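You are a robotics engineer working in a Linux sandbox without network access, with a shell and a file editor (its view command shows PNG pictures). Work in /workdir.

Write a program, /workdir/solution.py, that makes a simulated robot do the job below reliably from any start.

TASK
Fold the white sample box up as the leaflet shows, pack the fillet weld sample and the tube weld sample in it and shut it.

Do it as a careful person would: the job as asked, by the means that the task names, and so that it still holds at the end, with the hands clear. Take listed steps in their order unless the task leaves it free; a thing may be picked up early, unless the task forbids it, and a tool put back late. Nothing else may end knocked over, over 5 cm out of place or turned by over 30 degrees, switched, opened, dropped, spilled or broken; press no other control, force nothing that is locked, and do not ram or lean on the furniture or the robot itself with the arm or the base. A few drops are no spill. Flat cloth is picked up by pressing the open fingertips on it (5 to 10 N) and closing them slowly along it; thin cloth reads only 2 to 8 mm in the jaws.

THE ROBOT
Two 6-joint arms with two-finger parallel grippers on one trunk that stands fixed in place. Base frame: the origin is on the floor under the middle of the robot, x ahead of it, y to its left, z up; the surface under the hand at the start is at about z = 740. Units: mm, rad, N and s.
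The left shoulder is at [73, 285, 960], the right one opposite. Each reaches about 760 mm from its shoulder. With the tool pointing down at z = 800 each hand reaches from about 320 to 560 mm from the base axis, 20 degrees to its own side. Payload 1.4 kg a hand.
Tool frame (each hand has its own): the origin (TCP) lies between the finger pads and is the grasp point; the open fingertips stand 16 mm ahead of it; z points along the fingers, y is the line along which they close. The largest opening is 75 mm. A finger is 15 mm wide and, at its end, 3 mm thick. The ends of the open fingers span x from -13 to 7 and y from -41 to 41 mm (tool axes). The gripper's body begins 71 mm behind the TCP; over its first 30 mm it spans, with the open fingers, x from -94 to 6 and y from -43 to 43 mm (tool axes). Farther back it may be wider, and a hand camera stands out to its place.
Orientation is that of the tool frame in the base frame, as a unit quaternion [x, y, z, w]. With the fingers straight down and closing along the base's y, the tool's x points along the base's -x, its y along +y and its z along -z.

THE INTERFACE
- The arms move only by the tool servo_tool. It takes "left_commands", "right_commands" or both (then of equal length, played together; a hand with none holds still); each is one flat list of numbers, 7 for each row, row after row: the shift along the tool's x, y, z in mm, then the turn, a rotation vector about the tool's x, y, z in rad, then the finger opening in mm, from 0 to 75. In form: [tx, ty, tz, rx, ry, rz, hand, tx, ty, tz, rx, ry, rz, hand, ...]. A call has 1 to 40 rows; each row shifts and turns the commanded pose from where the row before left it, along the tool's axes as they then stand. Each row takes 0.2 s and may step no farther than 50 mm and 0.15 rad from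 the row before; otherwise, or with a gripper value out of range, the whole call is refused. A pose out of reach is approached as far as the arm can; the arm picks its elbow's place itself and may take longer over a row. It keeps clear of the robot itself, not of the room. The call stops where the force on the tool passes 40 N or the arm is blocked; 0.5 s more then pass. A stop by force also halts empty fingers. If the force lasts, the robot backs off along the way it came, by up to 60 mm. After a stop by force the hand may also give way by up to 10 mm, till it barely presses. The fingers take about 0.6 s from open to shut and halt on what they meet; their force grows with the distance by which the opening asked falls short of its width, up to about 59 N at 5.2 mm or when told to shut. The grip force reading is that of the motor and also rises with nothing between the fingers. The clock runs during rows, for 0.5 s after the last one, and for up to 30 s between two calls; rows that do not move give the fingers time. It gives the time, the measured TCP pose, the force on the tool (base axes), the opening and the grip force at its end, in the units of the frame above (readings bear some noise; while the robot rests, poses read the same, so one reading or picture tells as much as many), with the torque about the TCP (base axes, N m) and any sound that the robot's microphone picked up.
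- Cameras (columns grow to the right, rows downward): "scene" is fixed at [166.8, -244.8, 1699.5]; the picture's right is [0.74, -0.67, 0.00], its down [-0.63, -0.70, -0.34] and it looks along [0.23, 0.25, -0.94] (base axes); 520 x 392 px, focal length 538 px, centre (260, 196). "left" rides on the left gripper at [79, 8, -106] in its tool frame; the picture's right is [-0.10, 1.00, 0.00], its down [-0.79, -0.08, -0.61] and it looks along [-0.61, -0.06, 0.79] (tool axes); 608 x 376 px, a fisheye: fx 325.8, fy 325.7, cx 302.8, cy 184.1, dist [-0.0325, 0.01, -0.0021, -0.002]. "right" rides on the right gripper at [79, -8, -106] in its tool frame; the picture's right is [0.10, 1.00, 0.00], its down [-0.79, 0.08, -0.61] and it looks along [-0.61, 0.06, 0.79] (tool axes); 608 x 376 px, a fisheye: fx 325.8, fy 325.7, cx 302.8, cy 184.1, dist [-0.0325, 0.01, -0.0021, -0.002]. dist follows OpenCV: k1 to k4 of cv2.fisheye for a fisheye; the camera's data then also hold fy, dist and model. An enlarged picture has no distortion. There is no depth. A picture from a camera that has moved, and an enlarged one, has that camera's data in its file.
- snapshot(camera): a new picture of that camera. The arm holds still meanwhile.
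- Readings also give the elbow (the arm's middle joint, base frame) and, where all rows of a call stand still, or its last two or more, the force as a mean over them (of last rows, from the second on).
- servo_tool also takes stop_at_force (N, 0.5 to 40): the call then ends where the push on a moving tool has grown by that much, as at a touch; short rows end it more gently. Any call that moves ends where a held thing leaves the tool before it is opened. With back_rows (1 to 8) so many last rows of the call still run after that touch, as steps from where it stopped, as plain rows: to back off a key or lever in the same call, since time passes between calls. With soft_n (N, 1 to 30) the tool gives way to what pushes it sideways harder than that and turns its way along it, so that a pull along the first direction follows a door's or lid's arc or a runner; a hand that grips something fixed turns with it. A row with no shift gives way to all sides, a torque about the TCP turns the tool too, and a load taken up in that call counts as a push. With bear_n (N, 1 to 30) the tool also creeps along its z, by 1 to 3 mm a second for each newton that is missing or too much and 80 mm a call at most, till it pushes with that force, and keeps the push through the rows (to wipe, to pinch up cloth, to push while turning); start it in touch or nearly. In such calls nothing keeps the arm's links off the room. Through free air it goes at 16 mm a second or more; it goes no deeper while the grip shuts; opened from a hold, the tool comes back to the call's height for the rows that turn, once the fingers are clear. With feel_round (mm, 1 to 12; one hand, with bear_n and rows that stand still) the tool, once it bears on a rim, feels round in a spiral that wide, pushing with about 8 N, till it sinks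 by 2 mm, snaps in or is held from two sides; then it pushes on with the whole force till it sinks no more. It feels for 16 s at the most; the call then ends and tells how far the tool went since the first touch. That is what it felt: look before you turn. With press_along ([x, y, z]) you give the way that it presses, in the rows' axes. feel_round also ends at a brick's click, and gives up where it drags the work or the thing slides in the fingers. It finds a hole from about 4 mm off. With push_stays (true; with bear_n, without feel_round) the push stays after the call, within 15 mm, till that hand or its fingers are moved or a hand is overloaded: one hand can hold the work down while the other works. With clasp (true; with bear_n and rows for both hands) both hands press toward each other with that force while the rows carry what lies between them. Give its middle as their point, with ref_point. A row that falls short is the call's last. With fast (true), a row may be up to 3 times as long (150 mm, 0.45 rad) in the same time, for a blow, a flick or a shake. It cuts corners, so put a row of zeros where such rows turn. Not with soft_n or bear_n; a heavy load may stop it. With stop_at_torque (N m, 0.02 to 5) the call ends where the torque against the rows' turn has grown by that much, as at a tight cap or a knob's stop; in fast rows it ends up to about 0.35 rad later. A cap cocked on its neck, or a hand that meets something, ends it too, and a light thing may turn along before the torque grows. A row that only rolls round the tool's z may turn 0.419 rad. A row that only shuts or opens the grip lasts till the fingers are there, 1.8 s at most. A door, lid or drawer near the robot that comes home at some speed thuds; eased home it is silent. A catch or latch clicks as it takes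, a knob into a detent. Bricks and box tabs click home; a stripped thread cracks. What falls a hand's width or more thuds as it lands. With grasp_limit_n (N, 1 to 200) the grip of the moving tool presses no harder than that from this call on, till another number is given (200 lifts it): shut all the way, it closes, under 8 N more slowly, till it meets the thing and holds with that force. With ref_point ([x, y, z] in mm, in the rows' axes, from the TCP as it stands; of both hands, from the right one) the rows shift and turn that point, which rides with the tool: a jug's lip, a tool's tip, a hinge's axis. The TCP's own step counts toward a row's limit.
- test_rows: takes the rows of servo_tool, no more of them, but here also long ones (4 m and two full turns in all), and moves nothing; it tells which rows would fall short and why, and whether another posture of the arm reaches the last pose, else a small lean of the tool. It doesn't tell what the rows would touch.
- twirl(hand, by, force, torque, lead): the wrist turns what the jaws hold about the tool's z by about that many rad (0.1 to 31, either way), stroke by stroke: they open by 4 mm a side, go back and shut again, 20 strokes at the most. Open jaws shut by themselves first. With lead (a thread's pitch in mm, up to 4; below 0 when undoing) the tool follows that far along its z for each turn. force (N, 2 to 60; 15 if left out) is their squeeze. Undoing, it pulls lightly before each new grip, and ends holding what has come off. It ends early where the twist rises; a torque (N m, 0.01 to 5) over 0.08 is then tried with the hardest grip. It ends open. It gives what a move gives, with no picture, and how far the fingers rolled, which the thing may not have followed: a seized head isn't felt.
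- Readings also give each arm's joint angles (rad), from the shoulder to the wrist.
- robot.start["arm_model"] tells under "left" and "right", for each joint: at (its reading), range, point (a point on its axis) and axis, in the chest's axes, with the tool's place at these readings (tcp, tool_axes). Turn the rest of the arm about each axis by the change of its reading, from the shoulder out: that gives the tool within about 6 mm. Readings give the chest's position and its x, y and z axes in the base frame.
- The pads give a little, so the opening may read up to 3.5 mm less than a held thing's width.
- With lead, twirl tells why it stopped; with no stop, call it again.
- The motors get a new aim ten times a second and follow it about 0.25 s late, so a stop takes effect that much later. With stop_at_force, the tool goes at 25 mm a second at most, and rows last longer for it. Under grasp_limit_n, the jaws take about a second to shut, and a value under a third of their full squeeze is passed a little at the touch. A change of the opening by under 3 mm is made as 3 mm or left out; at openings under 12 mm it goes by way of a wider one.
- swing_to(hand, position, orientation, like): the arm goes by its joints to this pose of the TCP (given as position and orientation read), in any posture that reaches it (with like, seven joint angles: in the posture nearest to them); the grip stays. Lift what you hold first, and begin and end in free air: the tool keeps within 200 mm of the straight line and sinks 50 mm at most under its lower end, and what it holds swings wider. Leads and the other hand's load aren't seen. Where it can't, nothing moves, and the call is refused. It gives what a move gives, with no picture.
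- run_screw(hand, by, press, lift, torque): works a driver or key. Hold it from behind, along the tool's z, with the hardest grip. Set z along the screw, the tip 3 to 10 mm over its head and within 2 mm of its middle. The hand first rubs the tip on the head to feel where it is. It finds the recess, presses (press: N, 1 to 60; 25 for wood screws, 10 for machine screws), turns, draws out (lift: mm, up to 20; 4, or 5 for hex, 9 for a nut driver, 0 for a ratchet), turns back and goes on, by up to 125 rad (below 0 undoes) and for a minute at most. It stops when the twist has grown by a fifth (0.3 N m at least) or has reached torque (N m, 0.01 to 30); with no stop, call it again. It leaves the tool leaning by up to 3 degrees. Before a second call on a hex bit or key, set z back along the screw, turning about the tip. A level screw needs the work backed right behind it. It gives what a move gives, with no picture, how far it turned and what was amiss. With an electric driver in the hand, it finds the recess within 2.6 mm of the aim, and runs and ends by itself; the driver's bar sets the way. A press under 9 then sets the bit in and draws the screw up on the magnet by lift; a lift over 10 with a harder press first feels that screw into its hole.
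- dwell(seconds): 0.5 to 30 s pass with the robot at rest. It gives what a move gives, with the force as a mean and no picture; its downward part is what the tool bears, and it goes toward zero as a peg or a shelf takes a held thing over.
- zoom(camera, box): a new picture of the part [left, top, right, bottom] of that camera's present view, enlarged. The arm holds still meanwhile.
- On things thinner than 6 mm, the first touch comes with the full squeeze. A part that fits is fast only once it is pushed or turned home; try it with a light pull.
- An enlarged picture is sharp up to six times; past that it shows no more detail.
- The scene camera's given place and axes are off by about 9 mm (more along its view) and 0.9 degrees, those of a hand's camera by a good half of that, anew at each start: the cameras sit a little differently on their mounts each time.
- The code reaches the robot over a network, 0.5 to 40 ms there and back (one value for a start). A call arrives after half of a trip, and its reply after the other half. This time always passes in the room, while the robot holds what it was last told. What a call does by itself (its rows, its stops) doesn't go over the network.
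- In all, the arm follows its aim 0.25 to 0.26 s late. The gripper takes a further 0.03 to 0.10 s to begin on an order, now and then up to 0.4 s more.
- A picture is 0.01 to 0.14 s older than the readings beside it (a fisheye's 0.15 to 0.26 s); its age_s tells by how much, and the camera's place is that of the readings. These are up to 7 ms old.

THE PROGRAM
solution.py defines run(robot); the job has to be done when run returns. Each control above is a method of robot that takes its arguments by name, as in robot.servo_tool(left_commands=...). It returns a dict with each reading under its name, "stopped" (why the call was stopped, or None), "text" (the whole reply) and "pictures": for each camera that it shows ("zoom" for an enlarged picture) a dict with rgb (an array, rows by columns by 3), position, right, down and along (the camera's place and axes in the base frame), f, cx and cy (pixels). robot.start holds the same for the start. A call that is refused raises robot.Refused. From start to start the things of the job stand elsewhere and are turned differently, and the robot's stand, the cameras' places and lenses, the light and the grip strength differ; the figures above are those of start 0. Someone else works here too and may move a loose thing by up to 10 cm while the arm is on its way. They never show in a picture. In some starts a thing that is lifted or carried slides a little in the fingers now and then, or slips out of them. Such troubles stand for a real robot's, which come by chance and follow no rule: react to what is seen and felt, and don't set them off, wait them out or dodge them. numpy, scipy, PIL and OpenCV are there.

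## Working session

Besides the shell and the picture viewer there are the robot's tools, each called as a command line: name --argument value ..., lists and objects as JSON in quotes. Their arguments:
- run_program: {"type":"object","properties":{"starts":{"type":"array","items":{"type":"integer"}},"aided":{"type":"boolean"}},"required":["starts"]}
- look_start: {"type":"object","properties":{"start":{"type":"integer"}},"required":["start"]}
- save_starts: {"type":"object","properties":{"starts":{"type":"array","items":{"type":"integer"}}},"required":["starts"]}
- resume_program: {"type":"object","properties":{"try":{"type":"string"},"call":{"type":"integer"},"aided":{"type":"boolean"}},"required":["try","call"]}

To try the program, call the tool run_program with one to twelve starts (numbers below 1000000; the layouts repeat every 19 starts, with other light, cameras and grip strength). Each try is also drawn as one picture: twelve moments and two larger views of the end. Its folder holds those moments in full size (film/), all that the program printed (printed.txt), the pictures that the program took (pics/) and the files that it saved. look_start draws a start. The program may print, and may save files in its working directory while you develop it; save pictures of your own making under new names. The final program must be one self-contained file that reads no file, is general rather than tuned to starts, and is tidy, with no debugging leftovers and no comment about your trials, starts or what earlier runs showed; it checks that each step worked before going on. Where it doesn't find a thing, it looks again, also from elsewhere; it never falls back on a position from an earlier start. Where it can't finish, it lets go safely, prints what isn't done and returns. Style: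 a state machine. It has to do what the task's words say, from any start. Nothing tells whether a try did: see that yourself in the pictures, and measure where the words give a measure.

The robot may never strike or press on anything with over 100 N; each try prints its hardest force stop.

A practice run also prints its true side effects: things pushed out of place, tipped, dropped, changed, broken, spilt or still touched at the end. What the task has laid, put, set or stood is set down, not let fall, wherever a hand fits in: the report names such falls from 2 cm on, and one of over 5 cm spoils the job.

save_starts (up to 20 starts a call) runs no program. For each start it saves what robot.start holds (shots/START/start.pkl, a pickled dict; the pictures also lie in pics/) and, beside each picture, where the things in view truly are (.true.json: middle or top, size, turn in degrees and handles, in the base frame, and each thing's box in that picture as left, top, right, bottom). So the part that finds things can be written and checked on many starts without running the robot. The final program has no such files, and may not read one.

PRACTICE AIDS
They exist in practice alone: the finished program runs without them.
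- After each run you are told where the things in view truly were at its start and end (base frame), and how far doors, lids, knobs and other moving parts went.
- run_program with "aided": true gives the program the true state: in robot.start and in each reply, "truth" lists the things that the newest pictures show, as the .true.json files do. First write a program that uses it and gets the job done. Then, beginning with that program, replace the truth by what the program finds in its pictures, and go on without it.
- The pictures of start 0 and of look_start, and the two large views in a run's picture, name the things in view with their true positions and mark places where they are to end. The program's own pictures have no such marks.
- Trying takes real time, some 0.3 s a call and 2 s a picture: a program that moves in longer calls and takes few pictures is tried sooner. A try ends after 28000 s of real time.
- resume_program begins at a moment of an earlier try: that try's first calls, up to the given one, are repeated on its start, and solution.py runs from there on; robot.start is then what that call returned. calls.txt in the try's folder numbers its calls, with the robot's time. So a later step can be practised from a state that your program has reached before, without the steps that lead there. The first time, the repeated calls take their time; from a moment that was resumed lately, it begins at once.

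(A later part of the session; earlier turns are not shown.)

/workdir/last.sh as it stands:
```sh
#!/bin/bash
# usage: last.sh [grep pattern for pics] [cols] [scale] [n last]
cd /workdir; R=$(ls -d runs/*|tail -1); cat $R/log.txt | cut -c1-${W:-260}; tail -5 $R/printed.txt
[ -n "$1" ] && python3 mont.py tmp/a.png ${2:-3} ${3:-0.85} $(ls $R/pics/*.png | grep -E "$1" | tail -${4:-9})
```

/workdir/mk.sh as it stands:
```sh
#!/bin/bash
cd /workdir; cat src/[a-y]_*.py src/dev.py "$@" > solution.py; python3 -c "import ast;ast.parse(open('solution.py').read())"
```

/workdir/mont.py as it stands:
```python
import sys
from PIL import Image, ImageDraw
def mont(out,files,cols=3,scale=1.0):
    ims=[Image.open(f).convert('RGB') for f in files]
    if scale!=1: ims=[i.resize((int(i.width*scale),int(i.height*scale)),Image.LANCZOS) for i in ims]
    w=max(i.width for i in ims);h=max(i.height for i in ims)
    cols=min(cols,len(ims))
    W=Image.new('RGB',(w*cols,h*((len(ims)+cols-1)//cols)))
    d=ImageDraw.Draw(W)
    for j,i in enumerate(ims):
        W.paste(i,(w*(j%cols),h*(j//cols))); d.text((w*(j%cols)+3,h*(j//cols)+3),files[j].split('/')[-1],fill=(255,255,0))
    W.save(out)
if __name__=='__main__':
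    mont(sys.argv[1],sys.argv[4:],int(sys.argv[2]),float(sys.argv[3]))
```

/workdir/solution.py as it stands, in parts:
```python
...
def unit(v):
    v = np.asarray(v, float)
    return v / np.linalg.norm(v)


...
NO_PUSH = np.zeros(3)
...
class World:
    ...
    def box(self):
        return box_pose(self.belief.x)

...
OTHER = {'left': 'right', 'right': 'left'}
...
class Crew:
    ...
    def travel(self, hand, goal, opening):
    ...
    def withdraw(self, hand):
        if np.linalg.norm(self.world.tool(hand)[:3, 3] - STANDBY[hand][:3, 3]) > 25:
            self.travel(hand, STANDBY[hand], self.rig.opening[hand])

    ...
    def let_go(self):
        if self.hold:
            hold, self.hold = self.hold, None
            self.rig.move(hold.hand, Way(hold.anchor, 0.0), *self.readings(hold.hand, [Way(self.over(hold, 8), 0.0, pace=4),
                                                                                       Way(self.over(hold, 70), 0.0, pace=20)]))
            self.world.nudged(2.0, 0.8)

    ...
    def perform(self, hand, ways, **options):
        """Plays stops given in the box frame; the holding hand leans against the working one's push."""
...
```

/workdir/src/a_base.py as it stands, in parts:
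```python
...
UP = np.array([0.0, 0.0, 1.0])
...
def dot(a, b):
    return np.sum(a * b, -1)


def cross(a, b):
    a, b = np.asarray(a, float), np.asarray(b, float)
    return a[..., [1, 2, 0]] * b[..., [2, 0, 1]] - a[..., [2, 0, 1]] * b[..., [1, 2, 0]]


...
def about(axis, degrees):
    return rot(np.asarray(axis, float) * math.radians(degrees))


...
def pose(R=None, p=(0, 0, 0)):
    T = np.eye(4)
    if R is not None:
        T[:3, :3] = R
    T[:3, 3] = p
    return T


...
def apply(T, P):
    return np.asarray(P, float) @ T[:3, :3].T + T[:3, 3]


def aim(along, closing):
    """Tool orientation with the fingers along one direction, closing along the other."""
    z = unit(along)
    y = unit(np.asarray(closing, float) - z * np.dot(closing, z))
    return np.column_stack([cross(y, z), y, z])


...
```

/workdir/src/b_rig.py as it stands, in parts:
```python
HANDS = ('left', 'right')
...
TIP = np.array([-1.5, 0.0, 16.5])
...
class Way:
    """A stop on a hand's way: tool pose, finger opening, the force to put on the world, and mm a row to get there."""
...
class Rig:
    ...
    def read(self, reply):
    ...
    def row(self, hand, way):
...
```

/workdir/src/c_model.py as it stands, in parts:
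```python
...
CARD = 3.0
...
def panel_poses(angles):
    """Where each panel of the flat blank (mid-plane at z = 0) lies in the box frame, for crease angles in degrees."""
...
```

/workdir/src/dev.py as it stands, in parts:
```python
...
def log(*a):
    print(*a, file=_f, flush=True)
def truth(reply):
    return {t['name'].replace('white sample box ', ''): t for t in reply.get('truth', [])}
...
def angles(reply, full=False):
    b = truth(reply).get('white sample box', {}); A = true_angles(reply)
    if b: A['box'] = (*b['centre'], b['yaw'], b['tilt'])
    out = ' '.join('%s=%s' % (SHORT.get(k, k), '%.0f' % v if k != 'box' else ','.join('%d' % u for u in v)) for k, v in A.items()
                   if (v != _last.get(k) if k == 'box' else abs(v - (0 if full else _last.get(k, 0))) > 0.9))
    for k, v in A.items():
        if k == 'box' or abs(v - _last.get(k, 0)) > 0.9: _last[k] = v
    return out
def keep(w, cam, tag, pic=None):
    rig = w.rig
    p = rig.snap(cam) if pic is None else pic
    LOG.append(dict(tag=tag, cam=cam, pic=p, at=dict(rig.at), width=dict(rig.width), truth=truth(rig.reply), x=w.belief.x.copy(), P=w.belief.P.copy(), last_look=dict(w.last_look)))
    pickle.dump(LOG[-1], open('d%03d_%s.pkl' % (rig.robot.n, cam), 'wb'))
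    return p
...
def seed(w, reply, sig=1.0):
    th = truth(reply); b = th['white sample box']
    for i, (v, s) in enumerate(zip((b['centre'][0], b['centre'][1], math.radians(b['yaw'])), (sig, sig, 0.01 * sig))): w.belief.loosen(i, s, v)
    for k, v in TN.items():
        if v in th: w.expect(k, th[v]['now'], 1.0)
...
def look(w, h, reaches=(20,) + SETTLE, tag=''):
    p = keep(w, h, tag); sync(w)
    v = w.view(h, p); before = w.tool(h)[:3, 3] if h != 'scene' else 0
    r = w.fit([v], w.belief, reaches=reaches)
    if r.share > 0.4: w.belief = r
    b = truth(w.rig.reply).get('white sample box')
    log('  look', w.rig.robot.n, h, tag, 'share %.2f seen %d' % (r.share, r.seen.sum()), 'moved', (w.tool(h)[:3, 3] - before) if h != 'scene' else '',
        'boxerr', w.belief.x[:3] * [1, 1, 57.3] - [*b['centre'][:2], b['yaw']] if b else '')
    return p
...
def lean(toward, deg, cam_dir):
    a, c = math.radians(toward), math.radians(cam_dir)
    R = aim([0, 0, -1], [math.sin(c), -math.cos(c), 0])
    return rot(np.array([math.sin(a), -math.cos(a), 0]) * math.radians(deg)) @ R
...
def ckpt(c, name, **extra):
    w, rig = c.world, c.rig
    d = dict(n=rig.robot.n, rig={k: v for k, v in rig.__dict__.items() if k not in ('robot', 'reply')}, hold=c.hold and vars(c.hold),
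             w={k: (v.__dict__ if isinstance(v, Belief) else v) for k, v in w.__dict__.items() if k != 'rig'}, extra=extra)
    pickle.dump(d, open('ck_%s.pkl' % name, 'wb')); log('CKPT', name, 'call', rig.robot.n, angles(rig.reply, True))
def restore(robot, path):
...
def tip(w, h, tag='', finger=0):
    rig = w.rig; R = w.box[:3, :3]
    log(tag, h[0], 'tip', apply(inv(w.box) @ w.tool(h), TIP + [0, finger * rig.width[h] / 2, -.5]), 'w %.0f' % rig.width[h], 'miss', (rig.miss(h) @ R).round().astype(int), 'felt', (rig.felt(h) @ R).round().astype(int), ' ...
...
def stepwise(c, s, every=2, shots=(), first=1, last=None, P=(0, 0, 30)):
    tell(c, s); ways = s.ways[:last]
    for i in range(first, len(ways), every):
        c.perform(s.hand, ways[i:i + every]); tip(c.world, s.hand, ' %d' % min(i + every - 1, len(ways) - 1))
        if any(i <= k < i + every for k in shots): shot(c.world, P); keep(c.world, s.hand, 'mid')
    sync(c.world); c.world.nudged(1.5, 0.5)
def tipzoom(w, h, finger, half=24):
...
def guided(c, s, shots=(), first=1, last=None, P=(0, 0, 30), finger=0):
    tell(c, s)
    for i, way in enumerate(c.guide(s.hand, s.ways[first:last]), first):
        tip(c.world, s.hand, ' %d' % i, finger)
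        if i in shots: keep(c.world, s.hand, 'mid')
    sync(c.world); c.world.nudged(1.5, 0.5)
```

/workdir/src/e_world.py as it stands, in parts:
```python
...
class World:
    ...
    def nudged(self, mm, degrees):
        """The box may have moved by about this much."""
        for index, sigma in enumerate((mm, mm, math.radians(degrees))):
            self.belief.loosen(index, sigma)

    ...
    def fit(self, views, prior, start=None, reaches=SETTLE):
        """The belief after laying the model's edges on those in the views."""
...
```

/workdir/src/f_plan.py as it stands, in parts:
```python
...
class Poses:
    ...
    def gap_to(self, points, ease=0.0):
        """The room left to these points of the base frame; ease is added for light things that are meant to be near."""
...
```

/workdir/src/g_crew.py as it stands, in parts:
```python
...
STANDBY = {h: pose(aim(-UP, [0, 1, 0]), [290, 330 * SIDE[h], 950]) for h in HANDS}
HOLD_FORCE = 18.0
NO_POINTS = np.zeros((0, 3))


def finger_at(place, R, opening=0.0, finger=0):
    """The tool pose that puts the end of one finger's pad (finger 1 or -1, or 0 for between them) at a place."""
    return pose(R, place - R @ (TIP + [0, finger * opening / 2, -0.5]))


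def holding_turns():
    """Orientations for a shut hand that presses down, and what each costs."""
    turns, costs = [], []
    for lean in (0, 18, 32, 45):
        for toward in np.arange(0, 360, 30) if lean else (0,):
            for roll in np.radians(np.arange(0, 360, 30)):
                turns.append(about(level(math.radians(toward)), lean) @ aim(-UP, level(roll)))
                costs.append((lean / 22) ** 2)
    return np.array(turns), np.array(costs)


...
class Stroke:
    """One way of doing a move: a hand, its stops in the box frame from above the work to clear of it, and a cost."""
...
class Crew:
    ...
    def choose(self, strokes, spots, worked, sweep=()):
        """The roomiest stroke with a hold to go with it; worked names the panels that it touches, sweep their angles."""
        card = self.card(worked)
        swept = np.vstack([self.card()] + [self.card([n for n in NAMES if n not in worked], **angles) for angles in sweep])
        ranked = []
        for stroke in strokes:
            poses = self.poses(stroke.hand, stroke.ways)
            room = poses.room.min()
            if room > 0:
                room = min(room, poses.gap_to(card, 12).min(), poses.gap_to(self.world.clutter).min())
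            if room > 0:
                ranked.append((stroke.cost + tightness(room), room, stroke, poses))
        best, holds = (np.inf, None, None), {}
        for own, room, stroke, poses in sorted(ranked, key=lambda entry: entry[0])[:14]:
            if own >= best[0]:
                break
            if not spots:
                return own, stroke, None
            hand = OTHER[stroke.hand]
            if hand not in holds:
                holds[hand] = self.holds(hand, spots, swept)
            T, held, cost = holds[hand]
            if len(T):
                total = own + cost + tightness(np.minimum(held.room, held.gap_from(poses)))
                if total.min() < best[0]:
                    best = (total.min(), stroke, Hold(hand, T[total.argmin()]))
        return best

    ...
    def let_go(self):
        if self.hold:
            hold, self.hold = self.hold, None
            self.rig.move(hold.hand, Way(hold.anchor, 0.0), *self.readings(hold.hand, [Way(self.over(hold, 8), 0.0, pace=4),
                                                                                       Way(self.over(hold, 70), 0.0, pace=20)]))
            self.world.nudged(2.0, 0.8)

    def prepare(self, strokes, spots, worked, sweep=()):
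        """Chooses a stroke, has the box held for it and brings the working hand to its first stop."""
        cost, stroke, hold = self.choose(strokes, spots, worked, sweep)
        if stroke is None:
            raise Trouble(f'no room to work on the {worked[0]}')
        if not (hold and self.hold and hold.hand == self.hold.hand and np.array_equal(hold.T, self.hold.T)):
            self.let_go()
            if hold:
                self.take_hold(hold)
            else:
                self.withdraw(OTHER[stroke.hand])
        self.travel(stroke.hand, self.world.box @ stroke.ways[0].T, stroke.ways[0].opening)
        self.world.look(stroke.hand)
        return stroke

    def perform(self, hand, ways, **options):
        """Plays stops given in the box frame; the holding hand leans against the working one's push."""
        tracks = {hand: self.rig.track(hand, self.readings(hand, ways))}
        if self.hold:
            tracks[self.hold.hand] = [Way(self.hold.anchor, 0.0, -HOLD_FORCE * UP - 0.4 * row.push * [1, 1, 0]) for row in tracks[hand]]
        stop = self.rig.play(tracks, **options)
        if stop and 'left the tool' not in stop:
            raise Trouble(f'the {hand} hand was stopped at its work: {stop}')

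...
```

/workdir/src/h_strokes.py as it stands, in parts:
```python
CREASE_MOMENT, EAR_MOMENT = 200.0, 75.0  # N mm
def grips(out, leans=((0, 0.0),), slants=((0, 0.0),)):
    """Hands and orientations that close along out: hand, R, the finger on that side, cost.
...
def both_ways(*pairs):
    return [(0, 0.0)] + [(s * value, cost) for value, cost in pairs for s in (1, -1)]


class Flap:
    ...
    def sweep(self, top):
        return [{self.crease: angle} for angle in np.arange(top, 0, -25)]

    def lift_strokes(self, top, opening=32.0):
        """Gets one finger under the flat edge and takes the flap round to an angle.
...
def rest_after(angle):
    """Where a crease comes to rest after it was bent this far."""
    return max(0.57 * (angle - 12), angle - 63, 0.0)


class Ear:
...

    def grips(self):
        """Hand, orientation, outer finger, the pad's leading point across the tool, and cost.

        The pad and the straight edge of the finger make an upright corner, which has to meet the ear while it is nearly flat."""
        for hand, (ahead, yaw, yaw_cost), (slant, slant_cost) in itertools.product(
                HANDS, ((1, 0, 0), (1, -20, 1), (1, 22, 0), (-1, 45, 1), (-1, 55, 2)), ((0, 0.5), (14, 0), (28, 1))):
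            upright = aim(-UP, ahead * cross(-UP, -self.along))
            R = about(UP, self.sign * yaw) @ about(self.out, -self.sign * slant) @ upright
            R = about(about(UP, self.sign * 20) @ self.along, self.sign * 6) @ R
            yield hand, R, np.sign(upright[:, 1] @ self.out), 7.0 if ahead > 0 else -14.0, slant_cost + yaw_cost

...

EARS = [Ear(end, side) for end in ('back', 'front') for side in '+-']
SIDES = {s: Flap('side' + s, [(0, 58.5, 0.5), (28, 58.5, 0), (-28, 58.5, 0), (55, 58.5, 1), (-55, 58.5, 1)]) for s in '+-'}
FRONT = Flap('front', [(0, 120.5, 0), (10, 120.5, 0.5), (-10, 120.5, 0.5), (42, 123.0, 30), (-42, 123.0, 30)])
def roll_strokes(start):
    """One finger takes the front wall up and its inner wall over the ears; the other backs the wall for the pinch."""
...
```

```bash
cd /workdir && python3 - <<'EOF'
import re
p='src/g_crew.py'; s=open(p).read()
s=s.replace('''def holding_turns():''','''def against(place, normal, R, opening, finger):
    """The tool pose at which a finger (0: both, shut) just touches a plane from the side of its normal, its end over a place."""
    T = finger_at(place, R, opening, finger)
    hull = np.vstack([(FINGER_END + [0, opening / 2, 0]) * [1, s, 1] for s in ((finger,) if finger else (1, -1))])
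    return pose(p=-normal * dot(apply(T, hull) - place, normal).min()) @ T


def holding_turns():''')
s=s.replace('''NO_POINTS = np.zeros((0, 3))
''','''FINGER_END = np.array([(x, y, z) for z, back, thick in ((16, -13, 3.2), (-8, -24, 9), (-24, -39, 16)) for x in (back, 7) for y in (0, thick)], float)
''')
s=s.replace('HOLD_FORCE = 18.0','HOLD_FORCE = 23.0').replace('- 0.4 * row.push','- 0.7 * row.push')
open(p,'w').write(s)
p='src/h_strokes.py'; s=open(p).read()
a=s.index('    def grips(self):'); b=s.index('EARS = [')
s=s[:a]+'''    def face(self, wall, angle, radius, height):
        """A place on the outer face, and the face's normal."""
        T = panel_poses({self.wall: wall, self.name: angle})[self.name]
        return apply(T, (76.5 + height) * self.out + (78.2 + radius) * self.along - CARD / 2 * UP), -T[:3, 2]

    def turn_strokes(self, wall, start, top):
        """The straight edge of a finger pushes the ear round, low down so that the wall does not give way instead."""
        strokes = []
        styles = ((0, 0, 35, 65, 0.0), (0, 0, 60, 75, 0.5), (0, 0, 10, 70, 0.5), (1, 50, 90, 95, 0.5), (1, 50, 75, 85, 0.5),
                  (-1, 74, -45, 10, 1.0), (-1, 74, -30, 15, 1.0))
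        for hand, (ahead, opening, first, last, cost), (slant, slant_cost) in itertools.product(HANDS, styles, both_ways((12, 1.0))):
            def way(wall, angle, strength=0.0, off=0.0, height=9.0, pace=8.0):
                place, normal = self.face(wall, angle, 42, height)
                inward, radial = (about(UP, self.sign * angle) @ v for v in (-self.out, self.along))
                edge = about(UP, self.sign * np.interp(angle, (0, 100), (first, last))) @ -self.out
                R = about(cross(inward, UP), 9 if ahead else 14) @ about(cross(radial, UP), slant) @ aim(-UP, cross(-UP, edge))
                T = against(place + off * normal, normal, R, opening, ahead * self.sign)
                return Way(T, opening, -strength * EAR_MOMENT / 42 * normal, pace)

            back = rest_after(top) - 8
            ways = [way(wall, start, 0, 9, 74), way(wall, start, 0, 9, pace=14), way(86, start + 5, 0.7, pace=5)]
            ways += [way(87, a, 1.0) for a in np.linspace(start + 20, top, 6)]
            ways += [way(84, (top + back) / 2, 0.5, pace=12), way(wall, back, 0, 7, pace=12), way(wall, back, 0, 7, 74, 16)]
            strokes.append(Stroke(hand, ways, cost + slant_cost))
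        return strokes


'''+s[b:]
open(p,'w').write(s)
p='src/dev.py'; s=open(p).read()
s=s.replace('''    if r.share > 0.4: w.belief = r
''','''    if r.share < 0.55 and 'white sample box' in truth(w.rig.reply):
        log('  RESEED, share %.2f' % r.share); seed(w, w.rig.reply, 2.0); r = w.fit([v], w.belief, reaches=reaches)
    if r.share > 0.4: w.belief = r
''').replace('c.world.nudged(1.5, 0.5)','c.world.nudged(4, 1.5)')
open(p,'w').write(s)
EOF
cat > t16.py <<'EOF'
exec(open('fake.py').read())
for e in EARS:
    print(e.name)
    for s in e.turn_strokes(78,-8,102)[:21:3]:
        out=[]
        for k in (1,5,8):
            w=s.ways[k]; T=w.T
            out.append('x%s z%s f+%s f-%s'%((T[:3,0]*10).round().astype(int),(T[:3,2]*10).round().astype(int),apply(T,TIP+[0,w.opening/2,0]).round().astype(int),apply(T,TIP-[0,w.opening/2,0]).round().astype(int)))
        print('  ',' | '.join(out))
    break
for e in EARS[1:]:
    s=e.turn_strokes(78,-8,102)[9];w=s.ways[1];T=w.T;print(e.name,apply(T,TIP+[0,w.opening/2,0]).round(),apply(T,TIP-[0,w.opening/2,0]).round(),T[:3,0],T[:3,2])
EOF
python3 t16.py; python3 t14.py 375 14 40
```

```text
back ear+
   x[-8 -6  2] z[ -2   0 -10] f+[109 116   3] f-[109 116   3] | x[-6 -7  2] z[ -2  -2 -10] f+[ 52 114  11] f-[ 52 114  11] | x[-4 -9  2] z[  1  -2 -10] f+[34 79 12] f-[34 79 12]
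   x[-5 -9  1] z[ -2   0 -10] f+[110 116   3] f-[110 116   3] | x[-4 -9  2] z[ -2  -2 -10] f+[ 53 114  11] f-[ 53 114  11] | x[-3 -9  2] z[  1  -2 -10] f+[34 79 12] f-[34 79 12]
   x[-10  -2   2] z[ -2   0 -10] f+[105 117   4] f-[105 117   4] | x[-8 -6  2] z[ -2  -2 -10] f+[ 53 114  11] f-[ 53 114  11] | x[-3 -9  2] z[  1  -2 -10] f+[34 79 12] f-[34 79 12]
   x[  0 -10   0] z[ -2   0 -10] f+[117 115   2] f-[166 115  -6] | x[  0 -10   1] z[ -1  -1 -10] f+[ 55 116  11] f-[105 118   6] | x[  1 -10   2] z[  0  -2 -10] f+[34 79 12] f-[84 83 13]
   x[ -3 -10   0] z[ -2   0 -10] f+[112 116   3] f-[160 103  -5] | x[ -2 -10   1] z[ -1  -1 -10] f+[ 54 115  11] f-[103 106   7] | x[ -1 -10   1] z[  0  -2 -10] f+[34 79 12] f-[84 75 15]
   x[-7  7  1] z[ -2   0 -10] f+[164 168  -4] f-[112 116   3] | x[-9  3  1] z[ -1  -1 -10] f+[ 79 187   0] f-[ 55 117  11] | x[-10  -2   0] z[  0  -2 -10] f+[ 21 153   1] f-[33 81 12]
   x[-9  5  1] z[ -2   0 -10] f+[146 180  -1] f-[110 116   3] | x[-10   2   1] z[ -1  -1 -10] f+[ 66 190   1] f-[ 55 117  11] | x[-10  -3   0] z[  0  -2 -10] f+[ 15 151   1] f-[34 80 12]
back ear- [-166.  115.   -6.] [-117.  115.    2.] [ 0. -1. -0.] [ 0.2  0.  -1. ]
front ear+ [ 166. -115.   -6.] [ 117. -115.    2.] [-0.  1. -0.] [-0.2 -0.  -1. ]
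front ear- [-117. -115.    2.] [-166. -115.   -6.] [ 0.  1. -0.] [ 0.2 -0.  -1. ]
raise+ 7 l z[ -2   0 -10] x[ 2 10  0] hold [-35. -30.] z[  3   0 -10] 1.2s
raise- 7 r z[  2   0 -10] x[ 2 10  0] hold [35. 30.] z[ -3  -2 -10] 1.7s
back ear+1 7 l z[ -2   0 -10] x[-7  7  1] hold [-35. -20.] z[  0   0 -10] 0.8s
back ear-1 NONE 0.1s
front ear+1 NONE 0.1s
front ear-1 7 r z[  2   0 -10] x[ 0 10  0] hold [-20.  55.] z[  0   0 -10] 0.9s
raiseF 7 r z[  0   2 -10] x[-10  -2   0] hold [ 0. 45.] z[  0   0 -10] 0.6s
roll 14 r z[  2   0 -10] x[-10   0  -2] hold [35. 55.] z[  0  -3 -10] 1.9s
```

```bash
cd /workdir && python3 - <<'EOF'
p='src/g_crew.py'; s=open(p).read()
s=s.replace('''def against(place, normal, R, opening, finger):
    """The tool pose at which a finger (0: both, shut) just touches a plane from the side of its normal, its end over a place."""''','''def against(place, normal, R, opening, finger, gap=0.0):
    """The tool pose at which a finger (0: both, shut), its end as high as a place, stands a gap off a steep plane there."""''')
s=s.replace('''    return pose(p=-normal * dot(apply(T, hull) - place, normal).min()) @ T''','''    away = normal * [1, 1, 0] / (1 - normal[2] ** 2)
    return pose(p=away * (gap - dot(apply(T, hull) - place, normal).min())) @ T''')
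open(p,'w').write(s)
p='src/h_strokes.py'; s=open(p).read()
s=s.replace('against(place + off * normal, normal, R, opening, ahead * self.sign)','against(place, normal, R, opening, -ahead * self.sign, off)').replace('height=9.0, pace=8.0','height=11.0, pace=8.0')
open(p,'w').write(s)
EOF
python3 t16.py; python3 t14.py 375 14 40 "back ear-1"
```

```text
back ear+
   x[-8 -6  2] z[ -2   0 -10] f+[111 116  10] f-[111 116  10] | x[-6 -7  2] z[ -2  -2 -10] f+[ 52 114  14] f-[ 52 114  14] | x[-4 -9  2] z[  1  -2 -10] f+[34 79 14] f-[34 79 14]
   x[-5 -9  1] z[ -2   0 -10] f+[112 116  10] f-[112 116  10] | x[-4 -9  2] z[ -2  -2 -10] f+[ 53 114  14] f-[ 53 114  14] | x[-3 -9  2] z[  1  -2 -10] f+[34 79 14] f-[34 79 14]
   x[-10  -2   2] z[ -2   0 -10] f+[107 117  10] f-[107 117  10] | x[-8 -6  2] z[ -2  -2 -10] f+[ 53 114  14] f-[ 53 114  14] | x[-3 -9  2] z[  1  -2 -10] f+[34 79 14] f-[34 79 14]
   x[  0 -10   0] z[ -2   0 -10] f+[ 53 117  18] f-[102 117  10] | x[  0 -10   1] z[ -1  -1 -10] f+[  1 110  19] f-[ 51 112  14] | x[  1 -10   2] z[  0  -2 -10] f+[-16  75  13] f-[34 79 14]
   x[ -3 -10   0] z[ -2   0 -10] f+[ 50 131  18] f-[ 98 118  10] | x[ -2 -10   1] z[ -1  -1 -10] f+[  3 122  18] f-[ 52 113  14] | x[ -1 -10   1] z[  0  -2 -10] f+[-16  84  12] f-[34 80 14]
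   x[-7  7  1] z[ -2   0 -10] f+[104 117  10] f-[52 65 17] | x[-9  3  1] z[ -1  -1 -10] f+[ 49 110  14] f-[26 40 24] | x[-10  -2   0] z[  0  -2 -10] f+[36 71 14] f-[48 -1 26]
   x[-9  5  1] z[ -2   0 -10] f+[105 117  10] f-[68 53 15] | x[-10   2   1] z[ -1  -1 -10] f+[ 50 111  14] f-[40 38 23] | x[-10  -3   0] z[  0  -2 -10] f+[36 71 14] f-[55  1 26]
back ear- [-102.  117.   10.] [-53. 117.  18.] [ 0. -1. -0.] [ 0.2  0.  -1. ]
front ear+ [ 102. -117.   10.] [  53. -117.   18.] [-0.  1. -0.] [-0.2 -0.  -1. ]
front ear- [ -53. -117.   18.] [-102. -117.   10.] [ 0.  1. -0.] [ 0.2 -0.  -1. ]
raise+ 7 l z[ -2   0 -10] x[ 2 10  0] hold [-35. -30.] z[  3   0 -10] 1.2s
raise- 7 r z[  2   0 -10] x[ 2 10  0] hold [35. 30.] z[ -3  -2 -10] 1.9s
back ear+1 8 l z[ -2   0 -10] x[-9  5  1] hold [-10. -20.] z[  2   3 -10] 0.8s
back ear-1 13 l z[  2   2 -10] x[7 7 3] hold [-20. -55.] z[ -2   3 -10] 0.3s
front ear+1 NONE 0.1s
front ear-1 8 r z[ 3 -2 -9] x[5 9 0] hold [35. 55.] z[  0   0 -10] 0.9s
raiseF 7 r z[  0   2 -10] x[-10  -2   0] hold [ 0. 45.] z[  0   0 -10] 0.6s
roll 14 r z[  2   0 -10] x[-10   0  -2] hold [35. 55.] z[  0  -3 -10] 2.1s
l z[  2   2 -10] x[7 7 3] trunk 15@10 trunkA 15@10
l z[  2   0 -10] x[7 7 1] trunk 7@1 trunkA 7@1
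l z[  2   2 -10] x[9 5 2] trunk 6@1 trunkA 6@1
l z[  1  -2 -10] x[8 7 0] trunk -6@1 trunkA -6@1
l z[  2   0 -10] x[9 5 1] trunk -7@1 trunkA -7@1
```

```bash
cd /workdir && sed -i 's/itertools.product(HANDS, styles, both_ways((12, 1.0)))/itertools.product(HANDS, styles, both_ways((12, 1.0), (25, 2.5)))/' src/h_strokes.py && python3 t14.py 376 21 42 "front ear+1" | sed -n '5p;9,14p'
cat > exp9.py <<'EOF'


def run(robot):
    c, w, rig = restore(robot, '033/side-')
    seed(w, robot.start, 2.0)
    for e in EARS:
        n = e.name; spots = [(-e.out[0] * x, -e.along[1] * y, y / 60) for x in (-20, 10, 35) for y in (20, 55, 105)]
        stepwise(c, c.prepare(e.turn_strokes(w.angles[e.wall], w.angles[n], 102), spots, [n, e.wall], [{n: a} for a in (45, 90)]), 3, last=8 + 99)
        ckpt(c, n.replace(' ', ''))
    spots = [(x, y, 0) for x in (-25, 0, 25) for y in (-30, 10, 45)]
    stepwise(c, c.prepare(FRONT.lift_strokes(80), spots, FRONT.panels, FRONT.sweep(80)), 5)
    ckpt(c, 'front')
    s = c.prepare(roll_strokes(w.angles['front']), [(x, y, y / 100) for x in (-35, 0, 35) for y in (15, 35, 55)], FRONT.panels + ['front ear+', 'front ear-'], [{'front': 90}, {'front': 90, 'top': 90}])
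    ckpt(c, 'preroll')
    guided(c, s, shots=(5, 8, 10, 12, 14, 16, 19), finger=np.sign(s.ways[0].T[1, 1]))
    ckpt(c, 'roll'); keep(w, s.hand, '')
EOF
./mk.sh exp9.py
```

```text
front ear+1 NONE 0.1s
l z[ -2  -2 -10] x[-3  9 -1] bend -5@0 turn -9@8 turnA -10@8
l z[ -2  -2 -10] x[ 0 10 -2] bend -5@0 turn -10@8 turnA -10@8
l z[ -2   0 -10] x[-2 10  1] bend -5@0 turn -12@11 turnA -8@11
l z[ -2   0 -10] x[ 0 10  0] bend -5@0 turn -12@11 turnA -8@11
l z[ -2  -2 -10] x[-9 -5  2] bend -5@7 turn -13@8 turnA -13@8
```

resume_program --try "033_start1" --call 42 --aided true

```text
start 1: the program crashed; ended at 151 s after 24 calls; force stops 0; side effects: sample box front is still touched; picture: runs/034_start1/film.png
truly, at the start (base frame, mm): white sample box middle [375.0, 14.0, 741.0], turned 35.0 degrees; fillet weld sample middle [452.0, -250.0, 749.0], turned 143.0 degrees; white sample box inside top [374.0, 16.0, 743.0], turned 35.0 degrees; tube weld sample middle [317.0, -239.0, 751.0], turned -115.0 degrees; white sample box left back ear middle [227.0, 41.0, 741.0], turned to 0.0 degrees (shut 90.0, open 0.0); white sample box back wall middle [311.0, 105.0, 741.0], turned to -0.0 degrees (shut 90.0, open 0.0); white sample box left side middle [289.0, -47.0, 741.0], turned to -0.0 degrees (shut 90.0, open 0.0); white sample box left lid wing middle [171.0, 139.0, 741.0], turned to 0.0 degrees (shut 90.0, open 0.0); white sample box lid middle [249.0, 191.0, 741.0], turned to 0.0 degrees (shut 90.0, open 0.0); white sample box right back ear middle [398.0, 163.0, 741.0], turned to 0.0 degrees (shut 90.0, open 0.0); white sample box left front ear middle [351.0, -134.0, 741.0], turned to -0.0 degrees (shut 90.0, open 0.0); white sample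 box right side middle [461.0, 76.0, 741.0], turned to -0.0 degrees (shut 90.0, open 0.0); white sample box front wall middle [439.0, -76.0, 741.0], turned to -0.0 degrees (shut 90.0, open 0.0); white sample box right lid wing middle [324.0, 248.0, 741.0], turned to 0.0 degrees (shut 90.0, open 0.0); white sample box wall top middle [458.0, -102.0, 741.0], turned to -0.0 degrees (shut 90.0, open 0.0); white sample box inner wall middle [476.0, -128.0, 741.0], turned to -0.0 degrees (shut 90.0, open 0.0)
truly, at the end (base frame, mm): white sample box middle [376.0, 21.0, 742.0], turned 42.0 degrees; fillet weld sample middle [452.0, -250.0, 749.0], turned 143.0 degrees; white sample box inside top [375.0, 22.0, 743.0], turned 42.0 degrees; tube weld sample middle [317.0, -239.0, 751.0], turned -115.0 degrees; white sample box front wall middle [450.0, -61.0, 741.0], turned to 0.0 degrees (shut 90.0, open 0.0); white sample box wall top middle [472.0, -85.0, 741.0], turned to 0.2 degrees (shut 90.0, open 0.0); white sample box left back ear middle [261.0, 49.0, 776.0], turned to 48.8 degrees (shut 90.0, open 0.0); white sample box left front ear middle [382.0, -118.0, 768.0], turned to -5.3 degrees (shut 90.0, open 0.0); white sample box inner wall middle [494.0, -108.0, 742.0], turned to -0.0 degrees (shut 90.0, open 0.0); white sample box left side middle [312.0, -37.0, 769.0], turned to 69.5 degrees (shut 90.0, open 0.0); white sample box right front ear middle [512.0, 1.0, 769.0], turned to -7.5 degrees (shut 90.0, open 0.0); white sample box back wall middle [301.0, 103.0, 742.0], turned to -0.1 degrees (shut 90.0, open 0.0); white sample box right back ear middle [356.0, 134.0, 775.0], turned to 51.1 degrees (shut 90.0, open 0.0); white sample box right side middle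 [437.0, 77.0, 770.0], turned to 76.3 degrees (shut 90.0, open 0.0); white sample box left lid wing middle [158.0, 120.0, 742.0], turned to 0.1 degrees (shut 90.0, open 0.0); white sample box lid middle [230.0, 181.0, 742.0], turned to 0.0 degrees (shut 90.0, open 0.0)
truly, parts that move: white sample box left back ear turns from 90 (shut) to 0 (open) degrees: 0 at the start, -17 to 77 on the way, 48.8 at the end; white sample box back wall turns from 90 (shut) to 0 (open) degrees: -0 at the start, -0.1 to -0 on the way, -0.1 at the end; white sample box left side turns from 90 (shut) to 0 (open) degrees: -0 at the start, -0 to 143 on the way, 69.5 at the end; white sample box left lid wing turns from 90 (shut) to 0 (open) degrees: 0 at the start, 0 to 0.1 on the way, 0.1 at the end; white sample box lid turns from 90 (shut) to 0 (open) degrees: 0 at the start, 0 to 0 on the way, 0 at the end; white sample box right back ear turns from 90 (shut) to 0 (open) degrees: 0 at the start, -21.3 to 75.8 on the way, 51.1 at the end; white sample box left front ear turns from 90 (shut) to 0 (open) degrees: -0 at the start, -17 to -0 on the way, -5.3 at the end; white sample box right side turns from 90 (shut) to 0 (open) degrees: -0 at the start, -0 to 144.9 on the way, 76.3 at the end
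Traceback (most recent call last):
  File "solution.py", line 1420, in run
    stepwise(c, c.prepare(e.turn_strokes(w.angles[e.wall], w.angles[n], 102), spots, [n, e.wall], [{n: a} for a in (45, 90)]), 3, last=8 + 99)
                ~~~~~~~~~^^^^^^^^^^^^^^^^^^^^^^^^^^^^^^^^^^^^^^^^^^^^^^^^^^^^^^^^^^^^^^^^^^^^^^^^^^^^^^^^^^^^^^^^^^^^^^^^^^^^
  File "solution.py", line 1110, in prepare
    raise Trouble(f'no room to work on the {worked[0]}')
<run_path>.Trouble: no room to work on the front ear+
```

```bash
cd /workdir && W=150 ./last.sh | grep -v "^  File\|^    \|Trouble"
```

```text
  look 46 right  share 0.72 seen 366 moved [ 0.9 -0.4  0.3] boxerr [-0.7  1.   0.8]
  look 50 left  share 0.70 seen 252 moved [ 0.3 -0.5  0.7] boxerr [-0.3  1.   0.6]
stroke left z[ -2   0 -10] x[-9  5  1] hold [-10. -20.] z[  2   3 -10] felt [  0.  -0. -22.]
 3 l tip [57.9 84.7 17.4] w 74 miss [ 4  3 -1] felt [-1  0  0] | S+=78 S-=77 be+=18 be-=-5 fe+=-8 fe-=-5 box=376,21,741,42,0
 6 l tip [42.1 55.2 23.2] w 74 miss [-1  8 -4] felt [-1 -1 -2] | S+=80 be+=73
 9 l tip [42.2 55.3 23.9] w 74 miss [-1  3 -2] felt [ 0 -1 -1] | S+=77 be+=76
 11 l tip [67.6 81.7 84.3] w 74 miss [0 0 0] felt [0 0 0] | be+=51
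CKPT backear+ call 54 S+=76 S-=77 be+=51 be-=-5 fe+=-8 fe-=-5
  look 58 right  share 0.77 seen 258 moved [0.6 0.7 1.4] boxerr [-1.3 -1.   0.3]
  look 62 left  share 0.86 seen 180 moved [ 0.3 -0.8 -1.4] boxerr [-2.5 -0.1  0.3]
stroke left z[  2   2 -10] x[7 7 3] hold [ -20. -105.] z[  0   3 -10] felt [ -0.  -0. -22.]
 3 l tip [-47.6  84.3  18.2] w 74 miss [-2  7 -6] felt [ 1  0 -2] | S-=80 be-=20
 6 l tip [-34.4  54.3  20.1] w 74 miss [ 0  7 -2] felt [ 1 -1  0] | S-=77 be-=73 box=376,21,742,42,0
 9 l tip [-35.9  51.7  21.8] w 74 miss [ 0  5 -1] felt [0 0 1] | S-=70 be-=77
 11 l tip [-60.   82.6  82.1] w 74 miss [0 1 0] felt [0 0 0] | be-=49
CKPT backear- call 66 S+=76 S-=70 be+=51 be-=49 fe+=-8 fe-=-5
```

```bash
cd /workdir && cat >> src/dev.py <<'EOF'
def drag(c, hand, spot, roll, dx, dy, dyaw, N=10.0, opening=70.0, mu=0.3):
    w, rig = c.world, c.rig
    c.let_go(); c.withdraw(OTHER[hand])
    R = w.box[:3, :3].T @ lean(0, 0, roll)
    T0 = finger_at(np.array([*spot, CARD]), R)
    c.travel(hand, w.box @ pose(p=80 * UP) @ T0, opening); w.look(hand)
    d = w.box[:3, :3].T @ [dx, dy, 0]
    def D(s): return pose(about(UP, s * dyaw), s * d) @ T0
    f = mu * N * unit(d) if dx or dy else NO_PUSH
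    c.perform(hand, [Way(pose(p=8 * UP) @ T0, opening, pace=20), Way(T0, opening, -3 * UP, 4), Way(T0, opening, -N * UP)]); tip(w, hand, 'down')
    for s in (0.5, 1):
        c.perform(hand, [Way(D(s), opening, -N * UP + f, 8)]); tip(w, hand, 'drag')
    c.perform(hand, [Way(D(1), opening, -N * UP), Way(D(1), opening), Way(pose(p=8 * UP) @ D(1), opening, pace=4), Way(pose(p=80 * UP) @ D(1), opening, pace=20)]); tip(w, hand, 'up')
    B = w.box @ pose(about(UP, dyaw), d); w.belief.x[:3] = B[0, 3], B[1, 3], w.belief.x[2] + math.radians(dyaw); w.nudged(6, 3); w.look(hand)
EOF
cat > exp9.py <<'EOF'


def run(robot):
    c, w, rig = restore(robot, '034/backear-')
    drag(c, 'right', (0, -10), 200, -45, 0, 0)
    drag(c, 'right', (0, -10), 200, 0, 0, -20)
    ckpt(c, 'drag')
    for e in EARS[2:]:
        n = e.name; spots = [(-e.out[0] * x, -e.along[1] * y, y / 60) for x in (-20, 10, 35) for y in (20, 55, 105)]
        stepwise(c, c.prepare(e.turn_strokes(w.angles[e.wall], w.angles[n], 102), spots, [n, e.wall], [{n: a} for a in (45, 90)]), 4, last=8 + 99)
        ckpt(c, n.replace(' ', ''))
    spots = [(x, y, 0) for x in (-25, 0, 25) for y in (-30, 10, 45)]
    stepwise(c, c.prepare(FRONT.lift_strokes(80), spots, FRONT.panels, FRONT.sweep(80)), 5)
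    ckpt(c, 'front')
    s = c.prepare(roll_strokes(w.angles['front']), [(x, y, y / 100) for x in (-35, 0, 35) for y in (15, 35, 55)], FRONT.panels + ['front ear+', 'front ear-'], [{'front': 90}, {'front': 90, 'top': 90}])
    ckpt(c, 'preroll')
    guided(c, s, shots=(5, 8, 10, 12, 14, 16, 19), finger=np.sign(s.ways[0].T[1, 1]))
    ckpt(c, 'roll'); keep(w, s.hand, '')
EOF
cat >> src/dev.py <<'EOF'
def guard(f):
    def run(robot):
        try: f(robot)
        except Exception:
            import traceback; log(traceback.format_exc()[-500:])
    return run
EOF
sed -i 's#cat src/\[a-y\]_\*.py src/dev.py "\$@" > solution.py;#cat src/[a-y]_*.py src/dev.py "$@" > solution.py; echo "run = guard(run)" >> solution.py;#' mk.sh; cat mk.sh; ./mk.sh exp9.py; python3 t14.py 331 21 22 | sed -n '5,8p'
```

```text
#!/bin/bash
cd /workdir; cat src/[a-y]_*.py src/dev.py "$@" > solution.py; echo "run = guard(run)" >> solution.py; python3 -c "import ast;ast.parse(open('solution.py').read())"
front ear+1 9 r z[ -1   2 -10] x[-2  9  2] hold [-35.  55.] z[  0   0 -10] 0.7s
front ear-1 9 r z[  2  -2 -10] x[ 0 10 -2] hold [10. 20.] z[  0  -3 -10] 0.6s
raiseF 6 r z[  0   2 -10] x[-10  -2   0] hold [ 0. 45.] z[  0   0 -10] 0.7s
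roll 11 r z[  0   2 -10] x[-10   0   0] hold [35. 55.] z[  0  -3 -10] 1.9s
```

resume_program --try "034_start1" --call 66 --aided true

```text
start 1: the program ran to its end; ended at 210 s after 27 calls; force stops 0; side effects: none; picture: runs/035_start1/film.png
truly, at the start (base frame, mm): white sample box middle [375.0, 14.0, 741.0], turned 35.0 degrees; fillet weld sample middle [452.0, -250.0, 749.0], turned 143.0 degrees; white sample box inside top [374.0, 16.0, 743.0], turned 35.0 degrees; tube weld sample middle [317.0, -239.0, 751.0], turned -115.0 degrees; white sample box left back ear middle [227.0, 41.0, 741.0], turned to 0.0 degrees (shut 90.0, open 0.0); white sample box back wall middle [311.0, 105.0, 741.0], turned to -0.0 degrees (shut 90.0, open 0.0); white sample box left side middle [289.0, -47.0, 741.0], turned to -0.0 degrees (shut 90.0, open 0.0); white sample box left lid wing middle [171.0, 139.0, 741.0], turned to 0.0 degrees (shut 90.0, open 0.0); white sample box lid middle [249.0, 191.0, 741.0], turned to 0.0 degrees (shut 90.0, open 0.0); white sample box right back ear middle [398.0, 163.0, 741.0], turned to 0.0 degrees (shut 90.0, open 0.0); white sample box left front ear middle [351.0, -134.0, 741.0], turned to -0.0 degrees (shut 90.0, open 0.0); white sample box right side middle [461.0, 76.0, 741.0], turned to -0.0 degrees (shut 90.0, open 0.0); white sample box front wall middle [439.0, -76.0, 741.0], turned to -0.0 degrees (shut 90.0, open 0.0); white sample box right lid wing middle [324.0, 248.0, 741.0], turned to 0.0 degrees (shut 90.0, open 0.0); white sample box wall top middle [458.0, -102.0, 741.0], turned to -0.0 degrees (shut 90.0, open 0.0); white sample box inner wall middle [476.0, -128.0, 741.0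], turned to -0.0 degrees (shut 90.0, open 0.0)
truly, at the end (base frame, mm): white sample box middle [353.0, 23.0, 742.0], turned 42.0 degrees; white sample box inside top [352.0, 25.0, 743.0], turned 42.0 degrees; tube weld sample middle [317.0, -239.0, 751.0], turned -115.0 degrees; white sample box right front ear middle [470.0, -2.0, 778.0], turned to 50.2 degrees (shut 90.0, open 0.0); white sample box right side middle [421.0, 83.0, 767.0], turned to 62.0 degrees (shut 90.0, open 0.0); white sample box front wall middle [427.0, -59.0, 741.0], turned to -0.0 degrees (shut 90.0, open 0.0); white sample box wall top middle [448.0, -83.0, 742.0], turned to 0.2 degrees (shut 90.0, open 0.0); white sample box left side middle [288.0, -34.0, 769.0], turned to 69.5 degrees (shut 90.0, open 0.0); white sample box left back ear middle [239.0, 53.0, 776.0], turned to 48.6 degrees (shut 90.0, open 0.0); white sample box inner wall middle [470.0, -107.0, 742.0], turned to -0.0 degrees (shut 90.0, open 0.0); white sample box right back ear middle [341.0, 142.0, 778.0], turned to 50.8 degrees (shut 90.0, open 0.0); white sample box back wall middle [280.0, 106.0, 742.0], turned to 0.0 degrees (shut 90.0, open 0.0); white sample box left front ear middle [358.0, -116.0, 768.0], turned to -5.3 degrees (shut 90.0, open 0.0); leaflet middle [710.0, 13.0, 873.0], turned -97.0 degrees; white sample box lid middle [209.0, 185.0, 742.0], turned to -0.0 degrees (shut 90.0, open 0.0); white sample box left lid wing middle [137.0, 125.0, 742.0], turned to 0.1 degrees (shut 90.0, open 0.0)
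truly, parts that move: white sample box left back ear turns from 90 (shut) to 0 (open) degrees: 0 at the start, -5.3 to 77 on the way, 48.6 at the end; white sample box back wall turns from 90 (shut) to 0 (open) degrees: -0 at the start, -0.1 to 0.1 on the way, 0 at the end; white sample box left side turns from 90 (shut) to 0 (open) degrees: -0 at the start, -0 to 80.3 on the way, 69.5 at the end; white sample box left lid wing turns from 90 (shut) to 0 (open) degrees: 0 at the start, 0 to 0.1 on the way, 0.1 at the end; white sample box lid turns from 90 (shut) to 0 (open) degrees: 0 at the start, -0.1 to 0 on the way, -0 at the end; white sample box right back ear turns from 90 (shut) to 0 (open) degrees: 0 at the start, -8.8 to 75.8 on the way, 50.8 at the end; white sample box left front ear turns from 90 (shut) to 0 (open) degrees: -0 at the start, -5.3 to -0 on the way, -5.3 at the end; white sample box right side turns from 90 (shut) to 0 (open) degrees: -0 at the start, -0 to 79.5 on the way, 62 at the end
```

```bash
cd /workdir && W=150 ./last.sh "left|right" 4 0.6 8
```

```text
  look 70 right  share 0.61 seen 351 moved [-0.1  0.1 -0.2] boxerr [-1.8 -0.5  0.9]
down r tip [-1.5 -8.4  3.2] w 70 miss [ 1 -2  0] felt [  0   0 -10] | S+=76 S-=70 be+=51 be-=49 fe+=-8 fe-=-5 box=376,21,741,42,0
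drag r tip [-8.7  0.3  4.5] w 70 miss [-7  5 -1] felt [ -3   2 -11] | box=369,22,741,42,0
drag r tip [-21.1  15.    4.8] w 70 miss [-11   5  -2] felt [ -3   3 -11] | box=354,23,741,42,0
up r tip [-32.   19.7  81.5] w 70 miss [-1  1  1] felt [0 0 0] | box=353,23,741,42,0
  RESEED, share 0.23
  look 75 right  share 0.62 seen 360 moved [ 0.7 -0.1 -0.5] boxerr [-0.6  0.2  0. ]
  look 77 right  share 0.61 seen 340 moved [-0.4  0.9  0.2] boxerr [-0.4 -0.2 -0. ]
down r tip [-1.4 -9.8  3.5] w 70 miss [1 0 0] felt [  0   0 -10] | 
drag r tip [-4.3 -8.3  4. ] w 70 miss [ 2 -1 -1] felt [  0   0 -11] | 
drag r tip [-5.7 -6.   3.8] w 70 miss [ 2 -3 -1] felt [  0   0 -10] | 
up r tip [-2.2 -7.7 83.6] w 70 miss [-1 -2 -1] felt [ 0  0 -2] | box=353,23,742,42,0
  RESEED, share 0.02
  look 82 right  share 0.60 seen 358 moved [-0.2  0.5 -0.5] boxerr [ 0.4 -0.4 -0.1]
CKPT drag call 82 S+=76 S-=70 be+=51 be-=49 fe+=-8 fe-=-5
  RESEED, share 0.52
  look 84 right  share 0.54 seen 166 moved [ 0.3 -1.4 -0.4] boxerr [-0.3  0.9 -0.3]
  look 88 left  share 0.61 seen 178 moved [-1.   0.6 -0.1] boxerr [ 0.5 -0.4 -0.1]
stroke left z[ -1  -2 -10] x[-8 -5  2] hold [-10.  20.] z[  3   2 -10] felt [  0.  -0. -23.]
 4 l tip [ 47.6 -91.1  28.4] w 74 miss [  3   8 -16] felt [-1  1 -3] | S+=75 fe+=34 box=353,23,741,42,0
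 8 l tip [ 45.4 -31.2  21.3] w 74 miss [ 0 -4 -1] felt [ 0  1 -1] | S+=66 fe+=101
 11 l tip [ 71.3 -82.2  78.3] w 74 miss [-2  0  2] felt [0 0 0] | S+=62 fe+=50
CKPT frontear+ call 91 S+=62 S-=70 be+=51 be-=49 fe+=50 fe-=-5
   !! call 93 servo_tool None :: right hand out of reach, approached as far as the arm can: row 2 (row 2: the arm would meet the other arm; short by 1
take_hold(hold)
    ~~~~~~~~~~~~~~^^^^^^
  File "solution.py", line 1091, in take_hold
    self.withdraw(OTHER[hand])
    ~~~~~~~~~~~~~^^^^^^^^^^^^^
  File "solution.py", line 1084, in withdraw
    self.travel(hand, STANDBY[hand], self.rig.opening[hand])
    ~~~~~~~~~~~^^^^^^^^^^^^^^^^^^^^^^^^^^^^^^^^^^^^^^^^^^^^^
  File "solution.py", line 1080, in travel
    raise Trouble(f'the {hand} hand was stopped on its way: {stop}')
<run_path>.Trouble: the right hand was stopped on its way: out of reach
```

```bash
cd /workdir
python3 - <<'EOF'
p='src/g_crew.py'; s=open(p).read()
s=s.replace('''            self.let_go()
            if hold:''','''            if self.hold:
                self.withdraw(OTHER[self.hold.hand])
            self.let_go()
            if hold:''').replace('poses.gap_to(card, 12)','poses.gap_to(card, 8)')
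open(p,'w').write(s)
EOF
cat > exp9.py <<'EOF'


def run(robot):
    c, w, rig = restore(robot, '035/frontear+')
    for e in EARS[3:]:
        n = e.name; spots = [(-e.out[0] * x, -e.along[1] * y, y / 60) for x in (-20, 10, 35) for y in (20, 55, 105)]
        stepwise(c, c.prepare(e.turn_strokes(w.angles[e.wall], w.angles[n], 102), spots, [n], [{n: a} for a in (45, 90)]), 4, last=8 + 99)
        ckpt(c, n.replace(' ', ''))
    spots = [(x, y, 0) for x in (-25, 0, 25) for y in (-30, 10, 45)]
    stepwise(c, c.prepare(FRONT.lift_strokes(80), spots, FRONT.panels, FRONT.sweep(80)), 5)
    ckpt(c, 'front')
    s = c.prepare(roll_strokes(w.angles['front']), [(x, y, y / 100) for x in (-35, 0, 35) for y in (15, 35, 55)], FRONT.panels + ['front ear+', 'front ear-'], [{'front': 90}, {'front': 90, 'top': 90}])
    ckpt(c, 'preroll')
    guided(c, s, shots=(5, 8, 10, 12, 14, 16, 19), finger=np.sign(s.ways[0].T[1, 1]))
    ckpt(c, 'roll'); keep(w, s.hand, '')
EOF
./mk.sh exp9.py
```

```text
(no output)
```

resume_program --try "035_start1" --call 91 --aided true

```text
start 1: the program ran to its end; ended at 318 s after 58 calls; force stops 0; side effects: sample box is still touched; picture: runs/036_start1/film.png
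truly, at the start (base frame, mm): white sample box middle [375.0, 14.0, 741.0], turned 35.0 degrees; fillet weld sample middle [452.0, -250.0, 749.0], turned 143.0 degrees; white sample box inside top [374.0, 16.0, 743.0], turned 35.0 degrees; tube weld sample middle [317.0, -239.0, 751.0], turned -115.0 degrees; white sample box left back ear middle [227.0, 41.0, 741.0], turned to 0.0 degrees (shut 90.0, open 0.0); white sample box back wall middle [311.0, 105.0, 741.0], turned to -0.0 degrees (shut 90.0, open 0.0); white sample box left side middle [289.0, -47.0, 741.0], turned to -0.0 degrees (shut 90.0, open 0.0); white sample box left lid wing middle [171.0, 139.0, 741.0], turned to 0.0 degrees (shut 90.0, open 0.0); white sample box lid middle [249.0, 191.0, 741.0], turned to 0.0 degrees (shut 90.0, open 0.0); white sample box right back ear middle [398.0, 163.0, 741.0], turned to 0.0 degrees (shut 90.0, open 0.0); white sample box left front ear middle [351.0, -134.0, 741.0], turned to -0.0 degrees (shut 90.0, open 0.0); white sample box right side middle [461.0, 76.0, 741.0], turned to -0.0 degrees (shut 90.0, open 0.0); white sample box front wall middle [439.0, -76.0, 741.0], turned to -0.0 degrees (shut 90.0, open 0.0); white sample box right lid wing middle [324.0, 248.0, 741.0], turned to 0.0 degrees (shut 90.0, open 0.0); white sample box wall top middle [458.0, -102.0, 741.0], turned to -0.0 degrees (shut 90.0, open 0.0); white sample box inner wall middle [476.0, -128.0, 741.0], turned to -0.0 degrees (shut 90.0, open 0.0)
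truly, at the end (base frame, mm): white sample box middle [353.0, 24.0, 741.0], turned 42.0 degrees; fillet weld sample middle [452.0, -250.0, 749.0], turned 143.0 degrees; white sample box inside top [351.0, 25.0, 743.0], turned 42.0 degrees; tube weld sample middle [337.0, -168.0, 751.0], turned -91.0 degrees; white sample box inner wall middle [405.0, -35.0, 808.0], turned to 0.4 degrees (shut 90.0, open 0.0); white sample box back wall middle [279.0, 106.0, 741.0], turned to 0.0 degrees (shut 90.0, open 0.0); white sample box wall top middle [424.0, -56.0, 793.0], turned to 91.8 degrees (shut 90.0, open 0.0); white sample box right back ear middle [341.0, 143.0, 778.0], turned to 50.7 degrees (shut 90.0, open 0.0); white sample box left back ear middle [234.0, 49.0, 778.0], turned to 48.5 degrees (shut 90.0, open 0.0); white sample box front wall middle [417.0, -48.0, 767.0], turned to 60.1 degrees (shut 90.0, open 0.0); white sample box left front ear middle [353.0, -74.0, 781.0], turned to 99.4 degrees (shut 90.0, open 0.0); white sample box right front ear middle [450.0, 12.0, 781.0], turned to 99.2 degrees (shut 90.0, open 0.0); white sample box right side middle [420.0, 84.0, 767.0], turned to 61.7 degrees (shut 90.0, open 0.0); white sample box left side middle [285.0, -37.0, 767.0], turned to 61.1 degrees (shut 90.0, open 0.0); white sample box lid middle [209.0, 185.0, 741.0], turned to -0.0 degrees (shut 90.0, open 0.0); white sample box right lid wing middle [277.0, 251.0, 742.0], turned to 0.1 degrees (shut 90.0, open 0.0)
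truly, parts that move: white sample box left back ear turns from 90 (shut) to 0 (open) degrees: 0 at the start, 0 to 48.8 on the way, 48.5 at the end; white sample box back wall turns from 90 (shut) to 0 (open) degrees: -0 at the start, -0.1 to 0.1 on the way, 0 at the end; white sample box left side turns from 90 (shut) to 0 (open) degrees: -0 at the start, -0 to 84.5 on the way, 61.1 at the end; white sample box left lid wing turns from 90 (shut) to 0 (open) degrees: 0 at the start, 0 to 0.1 on the way, 0.1 at the end; white sample box lid turns from 90 (shut) to 0 (open) degrees: 0 at the start, -0.1 to 0 on the way, -0 at the end; white sample box right back ear turns from 90 (shut) to 0 (open) degrees: 0 at the start, 0 to 51.1 on the way, 50.7 at the end; white sample box left front ear turns from 90 (shut) to 0 (open) degrees: -0 at the start, -5.3 to 172 on the way, 99.4 at the end; white sample box right side turns from 90 (shut) to 0 (open) degrees: -0 at the start, -0 to 76.3 on the way, 61.7 at the end
```

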